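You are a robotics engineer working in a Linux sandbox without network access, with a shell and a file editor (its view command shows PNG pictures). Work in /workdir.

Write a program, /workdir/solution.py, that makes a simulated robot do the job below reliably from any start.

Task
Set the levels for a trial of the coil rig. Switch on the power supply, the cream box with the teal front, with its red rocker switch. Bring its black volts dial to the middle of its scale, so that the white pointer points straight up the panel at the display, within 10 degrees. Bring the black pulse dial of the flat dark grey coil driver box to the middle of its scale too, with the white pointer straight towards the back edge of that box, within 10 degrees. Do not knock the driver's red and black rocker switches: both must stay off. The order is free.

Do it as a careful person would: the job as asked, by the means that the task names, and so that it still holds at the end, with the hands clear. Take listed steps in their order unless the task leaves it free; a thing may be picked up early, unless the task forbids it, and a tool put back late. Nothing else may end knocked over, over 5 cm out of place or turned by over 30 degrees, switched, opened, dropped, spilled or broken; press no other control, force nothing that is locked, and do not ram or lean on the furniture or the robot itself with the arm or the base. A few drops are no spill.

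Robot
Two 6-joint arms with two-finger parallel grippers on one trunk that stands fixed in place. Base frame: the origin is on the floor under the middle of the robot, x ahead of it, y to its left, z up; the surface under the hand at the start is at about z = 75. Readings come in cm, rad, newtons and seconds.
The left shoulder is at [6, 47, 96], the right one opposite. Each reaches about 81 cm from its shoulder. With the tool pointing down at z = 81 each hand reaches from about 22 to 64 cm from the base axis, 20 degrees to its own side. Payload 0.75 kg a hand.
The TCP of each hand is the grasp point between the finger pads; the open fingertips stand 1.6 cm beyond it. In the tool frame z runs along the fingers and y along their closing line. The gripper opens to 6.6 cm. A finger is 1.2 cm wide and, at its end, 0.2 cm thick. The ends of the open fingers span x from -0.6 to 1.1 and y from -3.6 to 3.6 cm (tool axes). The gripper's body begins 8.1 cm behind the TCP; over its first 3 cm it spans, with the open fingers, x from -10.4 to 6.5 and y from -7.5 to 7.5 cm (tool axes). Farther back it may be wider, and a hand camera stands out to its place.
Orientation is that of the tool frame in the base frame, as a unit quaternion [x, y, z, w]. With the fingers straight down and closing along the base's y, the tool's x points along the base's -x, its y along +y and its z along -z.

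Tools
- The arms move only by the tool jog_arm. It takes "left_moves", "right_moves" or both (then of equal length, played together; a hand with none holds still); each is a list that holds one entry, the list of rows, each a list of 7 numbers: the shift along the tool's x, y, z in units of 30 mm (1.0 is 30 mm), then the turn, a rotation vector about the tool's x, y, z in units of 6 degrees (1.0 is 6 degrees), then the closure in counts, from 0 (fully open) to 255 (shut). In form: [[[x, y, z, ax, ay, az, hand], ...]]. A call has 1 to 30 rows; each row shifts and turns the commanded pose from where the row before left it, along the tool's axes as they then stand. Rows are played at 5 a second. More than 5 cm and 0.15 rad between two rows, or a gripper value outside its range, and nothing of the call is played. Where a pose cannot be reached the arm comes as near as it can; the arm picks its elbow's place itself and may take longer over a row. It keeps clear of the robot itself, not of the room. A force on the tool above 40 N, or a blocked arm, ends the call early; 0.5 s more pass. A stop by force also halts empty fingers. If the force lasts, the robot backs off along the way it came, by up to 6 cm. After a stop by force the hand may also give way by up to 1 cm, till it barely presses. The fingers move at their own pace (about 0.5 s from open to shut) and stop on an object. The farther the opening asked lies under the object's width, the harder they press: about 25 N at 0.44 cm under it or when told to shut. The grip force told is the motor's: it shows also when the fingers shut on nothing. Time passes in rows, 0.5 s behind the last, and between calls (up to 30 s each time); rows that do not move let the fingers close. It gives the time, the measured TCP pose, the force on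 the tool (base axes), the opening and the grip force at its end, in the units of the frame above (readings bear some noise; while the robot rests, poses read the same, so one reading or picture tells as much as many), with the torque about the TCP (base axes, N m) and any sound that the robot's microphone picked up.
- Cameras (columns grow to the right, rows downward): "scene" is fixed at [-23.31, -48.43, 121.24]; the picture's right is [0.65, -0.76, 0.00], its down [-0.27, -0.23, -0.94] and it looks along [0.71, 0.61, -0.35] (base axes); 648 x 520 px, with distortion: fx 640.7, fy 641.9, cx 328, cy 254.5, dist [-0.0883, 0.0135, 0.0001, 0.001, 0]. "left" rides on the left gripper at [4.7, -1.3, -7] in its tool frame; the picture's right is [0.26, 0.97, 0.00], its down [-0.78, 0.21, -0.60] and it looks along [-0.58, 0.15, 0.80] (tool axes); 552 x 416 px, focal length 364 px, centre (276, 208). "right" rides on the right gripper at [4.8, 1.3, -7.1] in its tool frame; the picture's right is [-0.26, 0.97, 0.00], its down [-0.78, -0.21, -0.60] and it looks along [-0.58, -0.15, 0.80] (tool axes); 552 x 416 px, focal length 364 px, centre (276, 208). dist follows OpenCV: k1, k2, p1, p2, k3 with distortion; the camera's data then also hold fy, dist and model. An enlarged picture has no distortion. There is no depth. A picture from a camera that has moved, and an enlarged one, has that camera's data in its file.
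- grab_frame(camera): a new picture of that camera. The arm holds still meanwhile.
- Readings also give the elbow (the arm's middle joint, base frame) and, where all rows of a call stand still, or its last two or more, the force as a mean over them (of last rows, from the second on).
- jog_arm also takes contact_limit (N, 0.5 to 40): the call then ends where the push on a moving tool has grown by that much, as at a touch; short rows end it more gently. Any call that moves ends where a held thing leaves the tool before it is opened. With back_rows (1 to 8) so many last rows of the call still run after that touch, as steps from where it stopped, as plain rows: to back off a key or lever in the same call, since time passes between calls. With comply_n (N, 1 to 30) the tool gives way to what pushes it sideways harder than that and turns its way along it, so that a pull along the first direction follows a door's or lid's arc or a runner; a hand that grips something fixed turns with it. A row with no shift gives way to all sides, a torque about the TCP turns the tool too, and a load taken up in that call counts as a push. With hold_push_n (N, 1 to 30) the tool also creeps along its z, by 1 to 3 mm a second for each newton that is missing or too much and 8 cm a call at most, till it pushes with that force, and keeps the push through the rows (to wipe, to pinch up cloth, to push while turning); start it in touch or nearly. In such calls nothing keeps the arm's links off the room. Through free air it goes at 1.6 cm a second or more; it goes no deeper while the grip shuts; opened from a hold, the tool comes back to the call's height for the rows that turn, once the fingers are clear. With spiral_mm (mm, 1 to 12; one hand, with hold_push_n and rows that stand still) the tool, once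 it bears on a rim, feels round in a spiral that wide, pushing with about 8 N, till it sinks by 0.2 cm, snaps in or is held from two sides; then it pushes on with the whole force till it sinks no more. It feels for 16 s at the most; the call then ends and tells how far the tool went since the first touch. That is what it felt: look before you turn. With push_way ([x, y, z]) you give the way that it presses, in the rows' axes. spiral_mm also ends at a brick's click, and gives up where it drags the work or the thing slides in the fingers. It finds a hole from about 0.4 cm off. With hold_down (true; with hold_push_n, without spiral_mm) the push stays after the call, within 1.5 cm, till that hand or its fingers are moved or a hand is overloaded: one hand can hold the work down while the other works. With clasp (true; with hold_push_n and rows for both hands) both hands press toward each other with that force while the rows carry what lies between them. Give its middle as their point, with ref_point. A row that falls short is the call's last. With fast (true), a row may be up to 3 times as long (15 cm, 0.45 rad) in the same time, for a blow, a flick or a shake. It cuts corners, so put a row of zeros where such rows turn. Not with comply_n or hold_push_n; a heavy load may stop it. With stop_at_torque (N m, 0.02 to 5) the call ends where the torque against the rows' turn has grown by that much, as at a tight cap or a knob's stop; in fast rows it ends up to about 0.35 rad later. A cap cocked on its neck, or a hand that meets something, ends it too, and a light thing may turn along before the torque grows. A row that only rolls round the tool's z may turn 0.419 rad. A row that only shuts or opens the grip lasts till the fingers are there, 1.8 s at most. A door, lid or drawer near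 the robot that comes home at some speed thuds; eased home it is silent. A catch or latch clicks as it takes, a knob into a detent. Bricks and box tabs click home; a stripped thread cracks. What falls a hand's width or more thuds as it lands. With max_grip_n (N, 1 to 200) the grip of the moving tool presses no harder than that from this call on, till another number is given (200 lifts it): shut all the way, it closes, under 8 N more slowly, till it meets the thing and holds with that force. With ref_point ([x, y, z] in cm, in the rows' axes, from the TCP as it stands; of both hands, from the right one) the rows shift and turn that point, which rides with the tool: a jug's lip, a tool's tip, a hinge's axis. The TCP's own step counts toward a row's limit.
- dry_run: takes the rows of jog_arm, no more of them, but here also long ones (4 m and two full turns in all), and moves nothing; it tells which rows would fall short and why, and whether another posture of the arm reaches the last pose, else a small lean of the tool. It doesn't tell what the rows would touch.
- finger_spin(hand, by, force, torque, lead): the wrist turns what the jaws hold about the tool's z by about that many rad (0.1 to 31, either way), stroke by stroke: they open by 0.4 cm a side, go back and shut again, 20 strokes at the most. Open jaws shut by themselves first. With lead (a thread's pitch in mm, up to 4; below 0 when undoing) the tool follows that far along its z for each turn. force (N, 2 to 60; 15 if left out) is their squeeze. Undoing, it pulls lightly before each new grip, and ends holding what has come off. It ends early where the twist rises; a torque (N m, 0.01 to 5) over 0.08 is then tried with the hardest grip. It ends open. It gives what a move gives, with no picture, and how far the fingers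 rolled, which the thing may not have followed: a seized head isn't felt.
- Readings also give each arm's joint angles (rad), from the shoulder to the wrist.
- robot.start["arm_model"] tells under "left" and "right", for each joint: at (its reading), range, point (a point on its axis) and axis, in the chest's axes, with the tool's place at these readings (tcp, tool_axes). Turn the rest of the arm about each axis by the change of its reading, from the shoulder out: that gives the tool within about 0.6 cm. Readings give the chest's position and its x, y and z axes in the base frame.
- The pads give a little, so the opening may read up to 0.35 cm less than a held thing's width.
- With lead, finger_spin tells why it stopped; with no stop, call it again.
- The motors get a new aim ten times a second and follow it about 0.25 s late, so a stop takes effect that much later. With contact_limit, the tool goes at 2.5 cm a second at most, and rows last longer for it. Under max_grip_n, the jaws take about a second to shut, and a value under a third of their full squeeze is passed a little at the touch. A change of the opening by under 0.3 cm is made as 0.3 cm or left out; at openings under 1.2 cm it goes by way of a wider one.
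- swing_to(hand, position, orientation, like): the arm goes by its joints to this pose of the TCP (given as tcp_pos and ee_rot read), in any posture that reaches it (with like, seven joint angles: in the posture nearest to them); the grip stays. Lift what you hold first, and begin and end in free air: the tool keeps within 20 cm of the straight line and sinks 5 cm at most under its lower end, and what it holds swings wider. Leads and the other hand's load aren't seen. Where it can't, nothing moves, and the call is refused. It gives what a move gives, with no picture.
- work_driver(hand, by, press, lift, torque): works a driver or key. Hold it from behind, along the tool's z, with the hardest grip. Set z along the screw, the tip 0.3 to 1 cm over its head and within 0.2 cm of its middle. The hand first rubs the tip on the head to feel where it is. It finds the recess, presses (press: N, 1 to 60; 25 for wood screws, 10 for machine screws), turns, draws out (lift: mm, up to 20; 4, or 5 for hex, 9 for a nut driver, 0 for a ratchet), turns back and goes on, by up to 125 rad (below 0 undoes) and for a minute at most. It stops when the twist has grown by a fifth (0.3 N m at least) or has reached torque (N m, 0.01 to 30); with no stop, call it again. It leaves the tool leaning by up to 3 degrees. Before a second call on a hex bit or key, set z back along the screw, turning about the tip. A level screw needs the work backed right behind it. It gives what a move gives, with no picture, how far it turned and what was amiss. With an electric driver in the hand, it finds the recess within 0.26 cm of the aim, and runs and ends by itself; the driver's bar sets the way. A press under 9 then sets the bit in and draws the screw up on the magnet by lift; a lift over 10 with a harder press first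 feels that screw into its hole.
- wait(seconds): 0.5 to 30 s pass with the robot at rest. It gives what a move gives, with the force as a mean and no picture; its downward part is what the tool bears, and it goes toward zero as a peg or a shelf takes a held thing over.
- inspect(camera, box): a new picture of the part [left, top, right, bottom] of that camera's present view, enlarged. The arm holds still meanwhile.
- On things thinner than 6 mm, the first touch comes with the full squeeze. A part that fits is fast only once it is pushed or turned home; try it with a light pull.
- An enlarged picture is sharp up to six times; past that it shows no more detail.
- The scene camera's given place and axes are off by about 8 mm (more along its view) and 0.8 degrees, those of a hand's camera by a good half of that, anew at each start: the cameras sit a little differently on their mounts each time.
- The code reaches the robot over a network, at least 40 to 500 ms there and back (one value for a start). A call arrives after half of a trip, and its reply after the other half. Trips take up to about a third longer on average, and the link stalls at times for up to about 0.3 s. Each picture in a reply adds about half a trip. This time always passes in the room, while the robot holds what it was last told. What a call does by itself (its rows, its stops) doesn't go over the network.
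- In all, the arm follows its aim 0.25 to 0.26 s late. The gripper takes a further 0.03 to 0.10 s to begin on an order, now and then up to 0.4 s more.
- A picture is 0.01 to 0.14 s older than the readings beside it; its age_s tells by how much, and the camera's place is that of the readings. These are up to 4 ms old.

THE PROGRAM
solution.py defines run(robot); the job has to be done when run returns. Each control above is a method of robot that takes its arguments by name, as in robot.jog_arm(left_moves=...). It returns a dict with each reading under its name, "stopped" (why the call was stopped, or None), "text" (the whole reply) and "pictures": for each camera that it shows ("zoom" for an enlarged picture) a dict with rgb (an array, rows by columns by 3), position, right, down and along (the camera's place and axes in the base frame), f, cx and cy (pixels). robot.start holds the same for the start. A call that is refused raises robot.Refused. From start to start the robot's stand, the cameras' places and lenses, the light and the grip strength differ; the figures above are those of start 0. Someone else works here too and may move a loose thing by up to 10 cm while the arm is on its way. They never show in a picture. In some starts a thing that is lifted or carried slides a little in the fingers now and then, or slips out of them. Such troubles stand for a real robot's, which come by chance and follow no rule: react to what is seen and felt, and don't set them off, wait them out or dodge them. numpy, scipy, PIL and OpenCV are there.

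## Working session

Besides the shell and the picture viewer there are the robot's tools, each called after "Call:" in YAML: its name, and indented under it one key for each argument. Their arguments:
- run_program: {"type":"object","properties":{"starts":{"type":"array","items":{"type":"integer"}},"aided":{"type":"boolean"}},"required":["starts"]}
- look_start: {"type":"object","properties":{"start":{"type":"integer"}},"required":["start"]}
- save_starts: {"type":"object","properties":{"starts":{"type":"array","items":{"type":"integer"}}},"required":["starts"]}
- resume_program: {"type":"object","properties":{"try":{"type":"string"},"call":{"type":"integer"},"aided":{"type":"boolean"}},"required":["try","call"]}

Start 0 reads:
clock: 0.0
left_tcp_pos: [38.75, 15.71, 98.28]
left_ee_rot: [0.001, 1.0, 0.005, -0.005]
left_contact_force: [-0.1, -0.5, 1.0]
left_ft_torque: [-0.04, -0.04, 0.03]
left_width: 6.61
left_gripper_force: 0.0
left_joint angles: [0.763, 0.349, 0.0, 1.353, 0.0, 1.456, 0.761]
left_elbow: [17.49, 36.0, 122.21]
right_tcp_pos: [32.79, -13.48, 103.35]
right_ee_rot: [0.0, 1.0, -0.005, -0.003]
right_contact_force: [-0.3, -0.5, -0.7]
right_ft_torque: [0.04, -0.07, -0.02]
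right_width: 6.61
right_gripper_force: 0.1
right_joint angles: [0.897, 0.25, 0.0, 1.332, 0.0, 1.574, 0.895]
right_elbow: [14.21, -36.7, 123.57]
chest position: [0.01, -0.0, 96.0]
chest axes: [[1.0, -0.0002, 0.0], [0.0002, 1.0, 0.0], [0.0, 0.0, 1.0]]
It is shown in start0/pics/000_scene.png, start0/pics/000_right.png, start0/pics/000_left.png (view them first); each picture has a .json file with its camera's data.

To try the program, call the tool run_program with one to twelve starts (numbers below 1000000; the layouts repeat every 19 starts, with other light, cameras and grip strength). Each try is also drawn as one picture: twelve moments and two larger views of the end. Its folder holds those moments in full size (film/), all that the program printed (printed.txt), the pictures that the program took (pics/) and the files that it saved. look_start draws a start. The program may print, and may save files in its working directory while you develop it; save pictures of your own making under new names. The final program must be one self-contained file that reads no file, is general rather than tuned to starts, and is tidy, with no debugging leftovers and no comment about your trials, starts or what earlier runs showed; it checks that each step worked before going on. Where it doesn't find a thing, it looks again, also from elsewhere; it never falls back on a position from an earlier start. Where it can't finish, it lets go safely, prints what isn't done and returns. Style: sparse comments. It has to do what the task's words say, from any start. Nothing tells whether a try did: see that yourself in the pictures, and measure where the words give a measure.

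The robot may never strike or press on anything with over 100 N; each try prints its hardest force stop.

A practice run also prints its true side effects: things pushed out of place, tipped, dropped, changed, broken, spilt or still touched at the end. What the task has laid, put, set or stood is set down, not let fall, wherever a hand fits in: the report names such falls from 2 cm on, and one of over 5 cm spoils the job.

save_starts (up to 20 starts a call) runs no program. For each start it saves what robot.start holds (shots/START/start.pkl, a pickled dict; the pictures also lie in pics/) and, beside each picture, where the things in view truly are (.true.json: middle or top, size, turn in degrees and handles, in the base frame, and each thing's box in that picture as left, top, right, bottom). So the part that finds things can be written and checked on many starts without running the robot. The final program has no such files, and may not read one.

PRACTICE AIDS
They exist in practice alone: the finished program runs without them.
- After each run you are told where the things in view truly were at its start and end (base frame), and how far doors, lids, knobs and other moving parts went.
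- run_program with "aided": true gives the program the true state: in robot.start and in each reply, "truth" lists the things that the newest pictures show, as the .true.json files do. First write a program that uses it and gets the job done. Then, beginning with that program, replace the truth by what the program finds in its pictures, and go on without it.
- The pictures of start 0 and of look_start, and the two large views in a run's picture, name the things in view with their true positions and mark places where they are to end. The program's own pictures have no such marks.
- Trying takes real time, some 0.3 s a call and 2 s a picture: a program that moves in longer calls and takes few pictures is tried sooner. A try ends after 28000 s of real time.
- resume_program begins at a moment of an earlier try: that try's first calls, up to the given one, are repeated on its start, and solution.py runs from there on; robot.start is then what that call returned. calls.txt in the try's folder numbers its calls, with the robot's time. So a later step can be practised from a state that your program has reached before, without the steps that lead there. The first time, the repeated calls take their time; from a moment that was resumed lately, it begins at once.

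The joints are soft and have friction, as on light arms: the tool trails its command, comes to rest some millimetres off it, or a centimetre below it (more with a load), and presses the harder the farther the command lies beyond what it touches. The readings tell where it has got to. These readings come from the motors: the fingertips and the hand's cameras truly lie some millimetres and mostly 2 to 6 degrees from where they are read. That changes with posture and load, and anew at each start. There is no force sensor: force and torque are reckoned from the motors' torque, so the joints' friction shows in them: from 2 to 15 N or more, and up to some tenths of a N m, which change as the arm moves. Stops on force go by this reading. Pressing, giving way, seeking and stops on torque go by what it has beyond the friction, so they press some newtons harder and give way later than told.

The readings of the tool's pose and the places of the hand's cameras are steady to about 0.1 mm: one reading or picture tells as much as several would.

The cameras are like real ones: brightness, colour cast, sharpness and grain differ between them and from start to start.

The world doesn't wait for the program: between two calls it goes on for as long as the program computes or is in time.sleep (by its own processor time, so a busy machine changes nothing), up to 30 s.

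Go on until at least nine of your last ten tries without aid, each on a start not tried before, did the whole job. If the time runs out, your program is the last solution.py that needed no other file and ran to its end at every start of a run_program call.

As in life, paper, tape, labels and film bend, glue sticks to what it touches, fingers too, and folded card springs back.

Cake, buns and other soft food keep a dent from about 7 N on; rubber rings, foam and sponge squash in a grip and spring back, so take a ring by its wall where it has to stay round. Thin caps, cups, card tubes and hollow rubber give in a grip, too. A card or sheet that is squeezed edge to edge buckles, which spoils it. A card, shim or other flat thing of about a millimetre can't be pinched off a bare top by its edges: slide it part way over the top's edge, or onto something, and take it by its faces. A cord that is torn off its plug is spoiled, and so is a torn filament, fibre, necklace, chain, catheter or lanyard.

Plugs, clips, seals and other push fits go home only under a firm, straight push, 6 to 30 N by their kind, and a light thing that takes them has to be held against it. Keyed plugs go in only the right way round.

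```bash
cd /workdir; ls -laR . | head -50; for f in start0/pics/*.json; do echo $f; cat $f; echo; done; nproc; free -g; python3 -V; pip list 2>/dev/null | head -60
```

```text
.:
total 16
drwxr-xr-x  4 agent agent 4096 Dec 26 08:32 .
drwxr-xr-x 22 root  root  4096 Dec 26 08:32 ..
drwxr-xr-x  2 agent agent 4096 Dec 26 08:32 pics
drwxr-xr-x  3 agent agent 4096 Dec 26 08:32 start0

./pics:
total 8
drwxr-xr-x 2 agent agent 4096 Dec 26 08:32 .
drwxr-xr-x 4 agent agent 4096 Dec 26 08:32 ..

./start0:
total 12
drwxr-xr-x 3 agent agent 4096 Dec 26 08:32 .
drwxr-xr-x 4 agent agent 4096 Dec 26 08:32 ..
drwxr-xr-x 2 agent agent 4096 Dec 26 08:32 pics

./start0/pics:
total 1188
drwxr-xr-x 2 agent agent   4096 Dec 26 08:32 .
drwxr-xr-x 3 agent agent   4096 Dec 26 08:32 ..
-rw-r--r-- 1 agent agent    196 Jan  1  1970 000_left.json
-rw-r--r-- 1 agent agent 315057 Jan  1  1970 000_left.png
-rw-r--r-- 1 agent agent    197 Jan  1  1970 000_right.json
-rw-r--r-- 1 agent agent 375629 Jan  1  1970 000_right.png
-rw-r--r-- 1 agent agent    273 Jan  1  1970 000_scene.json
-rw-r--r-- 1 agent agent 500914 Jan  1  1970 000_scene.png
start0/pics/000_left.json
{"position": [34.08, 14.34, 105.23], "right": [-0.2551, 0.9668, 0.0136], "down": [0.7813, 0.1978, 0.5921], "along": [0.5697, 0.1617, -0.8057], "f": 363.9, "cx": 276.0, "cy": 208.0, "age_s": 0.024}
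start0/pics/000_right.json
{"position": [28.02, -12.09, 110.35], "right": [0.2552, 0.9668, -0.0108], "down": [0.7797, -0.1991, 0.5936], "along": [0.5717, -0.16, -0.8047], "f": 363.9, "cx": 276.0, "cy": 208.0, "age_s": 0.028}
start0/pics/000_scene.json
{"position": [-23.31, -48.43, 121.24], "right": [0.6512, -0.7589, 0.0], "down": [-0.2692, -0.231, -0.935], "along": [0.7096, 0.6089, -0.3547], "f": 640.7, "cx": 328.0, "cy": 254.5, "fy": 641.9, "dist": [-0.0883, 0.0135, 0.0001, 0.001, 0], "model": "radial", "age_s": 0.078}
2
               total        used        free      shared  buff/cache   available
Mem:               3           0           3           0           0           3
Swap:              0           0           0
Python 3.13.15
```

View /workdir/start0/pics/000_scene.png

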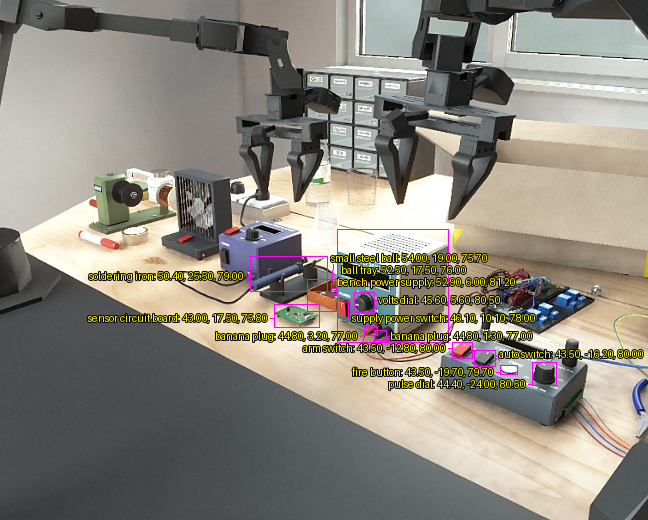

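View /workdir/start0/pics/000_right.png

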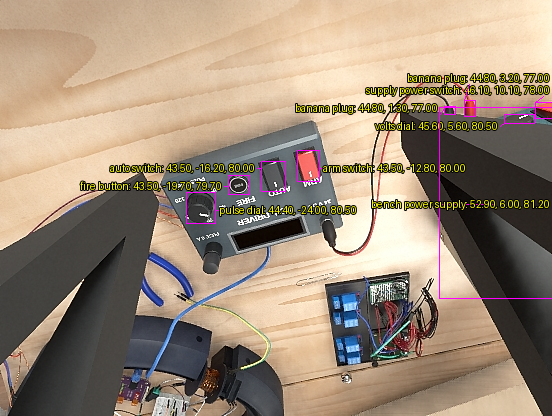

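View /workdir/start0/pics/000_left.png

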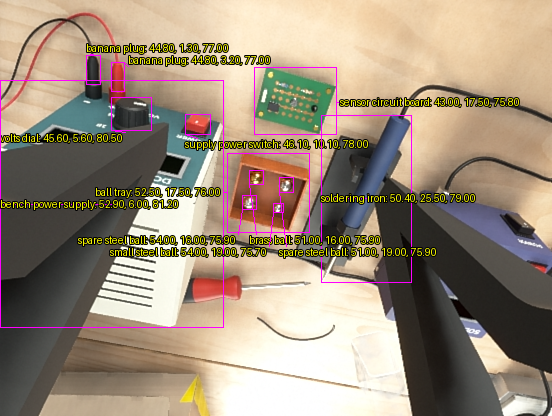

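Call:
save_starts:
  starts: [0,1,2,3,4,5,6,7,8,9,10,11,12,13,14,15,16,17,18]

```text
shots/0: start.pkl, pics/000_scene.true.json, pics/000_right.true.json, pics/000_left.true.json
shots/1: start.pkl, pics/000_scene.true.json, pics/000_right.true.json, pics/000_left.true.json
shots/2: start.pkl, pics/000_scene.true.json, pics/000_right.true.json, pics/000_left.true.json
shots/3: start.pkl, pics/000_scene.true.json, pics/000_right.true.json, pics/000_left.true.json
shots/4: start.pkl, pics/000_scene.true.json, pics/000_right.true.json, pics/000_left.true.json
shots/5: start.pkl, pics/000_scene.true.json, pics/000_right.true.json, pics/000_left.true.json
shots/6: start.pkl, pics/000_scene.true.json, pics/000_right.true.json, pics/000_left.true.json
shots/7: start.pkl, pics/000_scene.true.json, pics/000_right.true.json, pics/000_left.true.json
shots/8: start.pkl, pics/000_scene.true.json, pics/000_right.true.json, pics/000_left.true.json
shots/9: start.pkl, pics/000_scene.true.json, pics/000_right.true.json, pics/000_left.true.json
shots/10: start.pkl, pics/000_scene.true.json, pics/000_right.true.json, pics/000_left.true.json
shots/11: start.pkl, pics/000_scene.true.json, pics/000_right.true.json, pics/000_left.true.json
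shots/12: start.pkl, pics/000_scene.true.json, pics/000_right.true.json, pics/000_left.true.json
shots/13: start.pkl, pics/000_scene.true.json, pics/000_right.true.json, pics/000_left.true.json
shots/14: start.pkl, pics/000_scene.true.json, pics/000_right.true.json, pics/000_left.true.json
shots/15: start.pkl, pics/000_scene.true.json, pics/000_right.true.json, pics/000_left.true.json
shots/16: start.pkl, pics/000_scene.true.json, pics/000_right.true.json, pics/000_left.true.json
shots/17: start.pkl, pics/000_scene.true.json, pics/000_right.true.json, pics/000_left.true.json
shots/18: start.pkl, pics/000_scene.true.json, pics/000_right.true.json, pics/000_left.true.json
```

```bash
cd /workdir; ls -R shots/0; cat shots/0/pics/000_scene.true.json; echo; python3 -c "
import pickle,numpy as np
s=pickle.load(open('shots/0/start.pkl','rb'))
for k,v in s.items():
    if k=='pictures':
        for c,p in v.items(): print(c,{a:(b if a!='rgb' else b.shape) for a,b in p.items()})
    else: print(k,':',v)
"; python3 -c "
import cv2,scipy,numpy,PIL;print(cv2.__version__,scipy.__version__,numpy.__version__,PIL.__version__)"; python3 -c "import matplotlib"; python3 -c "import sklearn"; python3 -c "import torch"
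```

```text
shots/0:
pics
start.pkl

shots/0/pics:
000_left.json
000_left.png
000_left.true.json
000_right.json
000_right.png
000_right.true.json
000_scene.json
000_scene.png
000_scene.true.json
{"time_s": 0.0, "things": [{"name": "supply power switch", "centre": [46.1, 10.1, 78.0], "handles": [[45.6, 10.1, 78.7]], "moves": "turns", "axis": [0.0, -1.0, 0.0], "pivot": [46.3, 10.1, 78.0], "now": 8.0, "shut_open": [8.0, -8.0], "box": [337, 299, 348, 317]}, {"name": "volts dial", "centre": [45.6, 5.6, 80.5], "handles": [[45.3, 5.6, 80.5]], "moves": "turns", "axis": [1.0, 0.0, 0.0], "pivot": [46.5, 5.6, 80.5], "now": -100.0, "shut_open": [-120.0, 120.0], "box": [354, 292, 374, 312]}, {"name": "pulse dial", "centre": [44.4, -24.0, 80.5], "handles": [[44.4, -24.0, 80.8]], "moves": "turns", "axis": [0.0, 0.0, -1.0], "pivot": [44.4, -24.0, 79.6], "now": -60.0, "shut_open": [-120.0, 120.0], "box": [532, 362, 556, 385]}, {"name": "arm switch", "centre": [43.5, -12.8, 80.0], "handles": [[44.2, -12.8, 80.5]], "moves": "turns", "axis": [0.0, -1.0, 0.0], "pivot": [43.5, -12.8, 79.8], "now": 8.0, "shut_open": [8.0, -8.0], "box": [452, 342, 472, 358]}, {"name": "auto switch", "centre": [43.5, -16.2, 80.0], "handles": [[44.2, -16.2, 80.5]], "moves": "turns", "axis": [0.0, -1.0, 0.0], "pivot": [43.5, -16.2, 79.8], "now": 8.0, "shut_open": [8.0, -8.0], "box": [474, 350, 495, 366]}, {"name": "sensor circuit board", "centre": [43.0, 17.5, 75.8], "size": [6.0, 4.4, 1.5], "yaw": -90.0, "tilt": 0, "foot_top_z": [75.0, 76.5], "box": [274, 304, 319, 327]}, {"name": "soldering iron", "centre": [50.4, 25.5, 79.0], "size": [2.2, 18.8, 1.9], "yaw": -90.0, "tilt": 1, "foot_top_z": [78.0, 80.0], "box": [250, 256, 327, 291]}, {"name": "bench power supply", "centre": [52.9, 6.0, 81.2], "size": [12.0, 12.5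, 15.2], "yaw": -90.0, "tilt": 90, "foot_top_z": [75.0, 87.5], "box": [337, 229, 448, 342]}, {"name": "banana plug", "centre": [44.8, 3.2, 77.0], "size": [0.9, 0.9, 3.1], "yaw": -90.0, "tilt": 90, "foot_top_z": [76.5, 77.5], "box": [364, 326, 377, 335]}, {"name": "brass ball", "centre": [51.0, 16.0, 75.9], "size": [1.4, 1.4, 1.4], "yaw": -90.0, "tilt": 0, "foot_top_z": [75.2, 76.6]}, {"name": "spare steel ball", "centre": [51.0, 19.0, 75.9], "size": [1.4, 1.4, 1.4], "yaw": -90.0, "tilt": 0, "foot_top_z": [75.2, 76.6]}, {"name": "banana plug", "centre": [44.8, 1.3, 77.0], "size": [0.9, 0.9, 3.1], "yaw": -90.0, "tilt": 90, "foot_top_z": [76.5, 77.5], "box": [374, 330, 386, 340]}, {"name": "ball tray", "centre": [52.5, 17.5, 76.0], "size": [6.6, 6.6, 2.0], "yaw": -90.0, "tilt": 0, "foot_top_z": [75.0, 77.0], "box": [307, 279, 337, 311]}, {"name": "fire button", "centre": [43.5, -19.7, 79.7], "handles": [[43.5, -19.7, 79.8]], "moves": "slides", "axis": [0.0, 0.0, -1.0], "now": -0.0, "shut_open": [0.0, 0.2], "box": [500, 365, 517, 374]}, {"name": "spare steel ball", "centre": [54.0, 16.0, 75.9], "size": [1.4, 1.4, 1.4], "yaw": -90.0, "tilt": 0, "foot_top_z": [75.2, 76.6]}, {"name": "small steel ball", "centre": [54.0, 19.0, 75.7], "size": [1.0, 1.0, 1.0], "yaw": -90.0, "tilt": 0, "foot_top_z": [75.2, 76.2], "box": [331, 288, 336, 294]}]}
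stopped : None
text : clock: 0.0
left_tcp_pos: [38.75, 15.71, 98.28]
left_ee_rot: [0.001, 1.0, 0.005, -0.005]
left_contact_force: [-0.1, -0.5, 1.0]
left_ft_torque: [-0.04, -0.04, 0.03]
left_width: 6.61
left_gripper_force: 0.0
left_joint angles: [0.763, 0.349, 0.0, 1.353, 0.0, 1.456, 0.761]
left_elbow: [17.49, 36.0, 122.21]
right_tcp_pos: [32.79, -13.48, 103.35]
right_ee_rot: [0.0, 1.0, -0.005, -0.003]
right_contact_force: [-0.3, -0.5, -0.7]
right_ft_torque: [0.04, -0.07, -0.02]
right_width: 6.61
right_gripper_force: 0.1
right_joint angles: [0.897, 0.25, 0.0, 1.332, 0.0, 1.574, 0.895]
right_elbow: [14.21, -36.7, 123.57]
chest position: [0.01, -0.0, 96.0]
chest axes: [[1.0, -0.0002, 0.0], [0.0002, 1.0, 0.0], [0.0, 0.0, 1.0]]
clock : 0.0
left_tcp_pos : [38.75, 15.71, 98.28]
left_ee_rot : [0.001, 1.0, 0.005, -0.005]
left_contact_force : [-0.1, -0.5, 1.0]
left_ft_torque : [-0.04, -0.04, 0.03]
left_width : 6.61
left_gripper_force : 0.0
left_joint angles : [0.763, 0.349, 0.0, 1.353, 0.0, 1.456, 0.761]
left_elbow : [17.49, 36.0, 122.21]
right_tcp_pos : [32.79, -13.48, 103.35]
right_ee_rot : [0.0, 1.0, -0.005, -0.003]
right_contact_force : [-0.3, -0.5, -0.7]
right_ft_torque : [0.04, -0.07, -0.02]
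right_width : 6.61
right_gripper_force : 0.1
right_joint angles : [0.897, 0.25, 0.0, 1.332, 0.0, 1.574, 0.895]
right_elbow : [14.21, -36.7, 123.57]
chest position : [0.01, -0.0, 96.0]
chest axes : [[1.0, -0.0002, 0.0], [0.0002, 1.0, 0.0], [0.0, 0.0, 1.0]]
scene {'position': array([-23.31, -48.43, 121.24]), 'right': array([ 0.6512, -0.7589,  0.    ]), 'down': array([-0.2692, -0.231 , -0.935 ]), 'along': array([ 0.7096,  0.6089, -0.3547]), 'f': 640.7, 'cx': 328.0, 'cy': 254.5, 'fy': 641.9, 'dist': array([-0.0883,  0.0135,  0.0001,  0.001 ,  0.    ]), 'model': 'radial', 'age_s': 0.078, 'rgb': (520, 648, 3)}
right {'position': array([ 28.02, -12.09, 110.35]), 'right': array([ 0.2552,  0.9668, -0.0108]), 'down': array([ 0.7797, -0.1991,  0.5936]), 'along': array([ 0.5717, -0.16  , -0.8047]), 'f': 363.9, 'cx': 276.0, 'cy': 208.0, 'age_s': 0.028, 'rgb': (416, 552, 3)}
left {'position': array([ 34.08,  14.34, 105.23]), 'right': array([-0.2551,  0.9668,  0.0136]), 'down': array([0.7813, 0.1978, 0.5921]), 'along': array([ 0.5697,  0.1617, -0.8057]), 'f': 363.9, 'cx': 276.0, 'cy': 208.0, 'age_s': 0.024, 'rgb': (416, 552, 3)}
arm_model : {'left': {'at': [0.76271, 0.34889, 0.0, 1.35298, -0.00087, 1.45491, 0.76079], 'range': [[-3.05433, 3.05433], [-1.81514, 1.22173], [0.0, 0.0], [0.03491, 3.10669], [-3.05433, 3.05433], [-1.8326, 2.19911], [-3.05433, 3.05433]], 'point': [[6.0, 47.0, -4.8], [6.0, 47.0, 0.0], [6.0, 47.0, 0.0], [17.46, 36.05, 26.16], [31.79, 22.35, 23.54], [38.96, 15.5, 22.24], [38.85, 15.61, 11.77]], 'axis': [[0.0, 0.0, -1.0], [0.6909, 0.7229, 0.0], [0.0, 0.0, 0.0], [0.6909, 0.7229, 0.0], [-0.7167, 0.685, 0.1306], [0.691, 0.7228, 0.0008], [0.0104, -0.0111, 0.9999]], 'slides': [False, False, False, False, False, False, False], 'tcp': [38.76, 15.72, 2.27], 'tool_axes': [[-1.0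, 0.0013, 0.0096], [0.0014, 0.9999, 0.0111], [-0.0096, 0.0111, -0.9999]]}, 'right': {'at': [0.89727, 0.24958, 0.0, 1.33099, -0.00052, 1.57359, 0.89605], 'range': [[-3.05433, 3.05433], [-1.81514, 1.22173], [0.0, 0.0], [0.03491, 3.10669], [-3.05433, 3.05433], [-1.8326, 2.19911], [-3.05433, 3.05433]], 'point': [[6.0, -47.0, -4.81], [6.0, -47.0, 0.0], [6.0, -47.0, 0.0], [14.22, -36.7, 27.6], [26.69, -21.07, 27.41], [32.93, -13.25, 27.31], [32.85, -13.36, 16.84]], 'axis': [[0.0, 0.0, 1.0], [-0.7817, 0.6237, 0.0], [0.0, 0.0, 0.0], [-0.7817, 0.6237, 0.0], [0.6237, 0.7816, -0.0096], [-0.7817, 0.6237, -0.0005], [-0.0074, -0.01, -0.9999]], 'slides': [False, False, False, False, False, False, False], 'tcp': [32.79, -13.45, 7.34], 'tool_axes': [[-1.0, -0.0005, 0.0066], [-0.0005, 1.0, -0.01], [-0.0066, -0.01, -0.9999]]}}
4.12.0 1.16.1 2.3.5 12.3.0Traceback (most recent call last):
  File "<string>", line 1, in <module>
    import matplotlib
ModuleNotFoundError: No module named 'matplotlib'
Traceback (most recent call last):
  File "<string>", line 1, in <module>
    import sklearn
ModuleNotFoundError: No module named 'sklearn'
Traceback (most recent call last):
  File "<string>", line 1, in <module>
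    import torch
ModuleNotFoundError: No module named 'torch'
```

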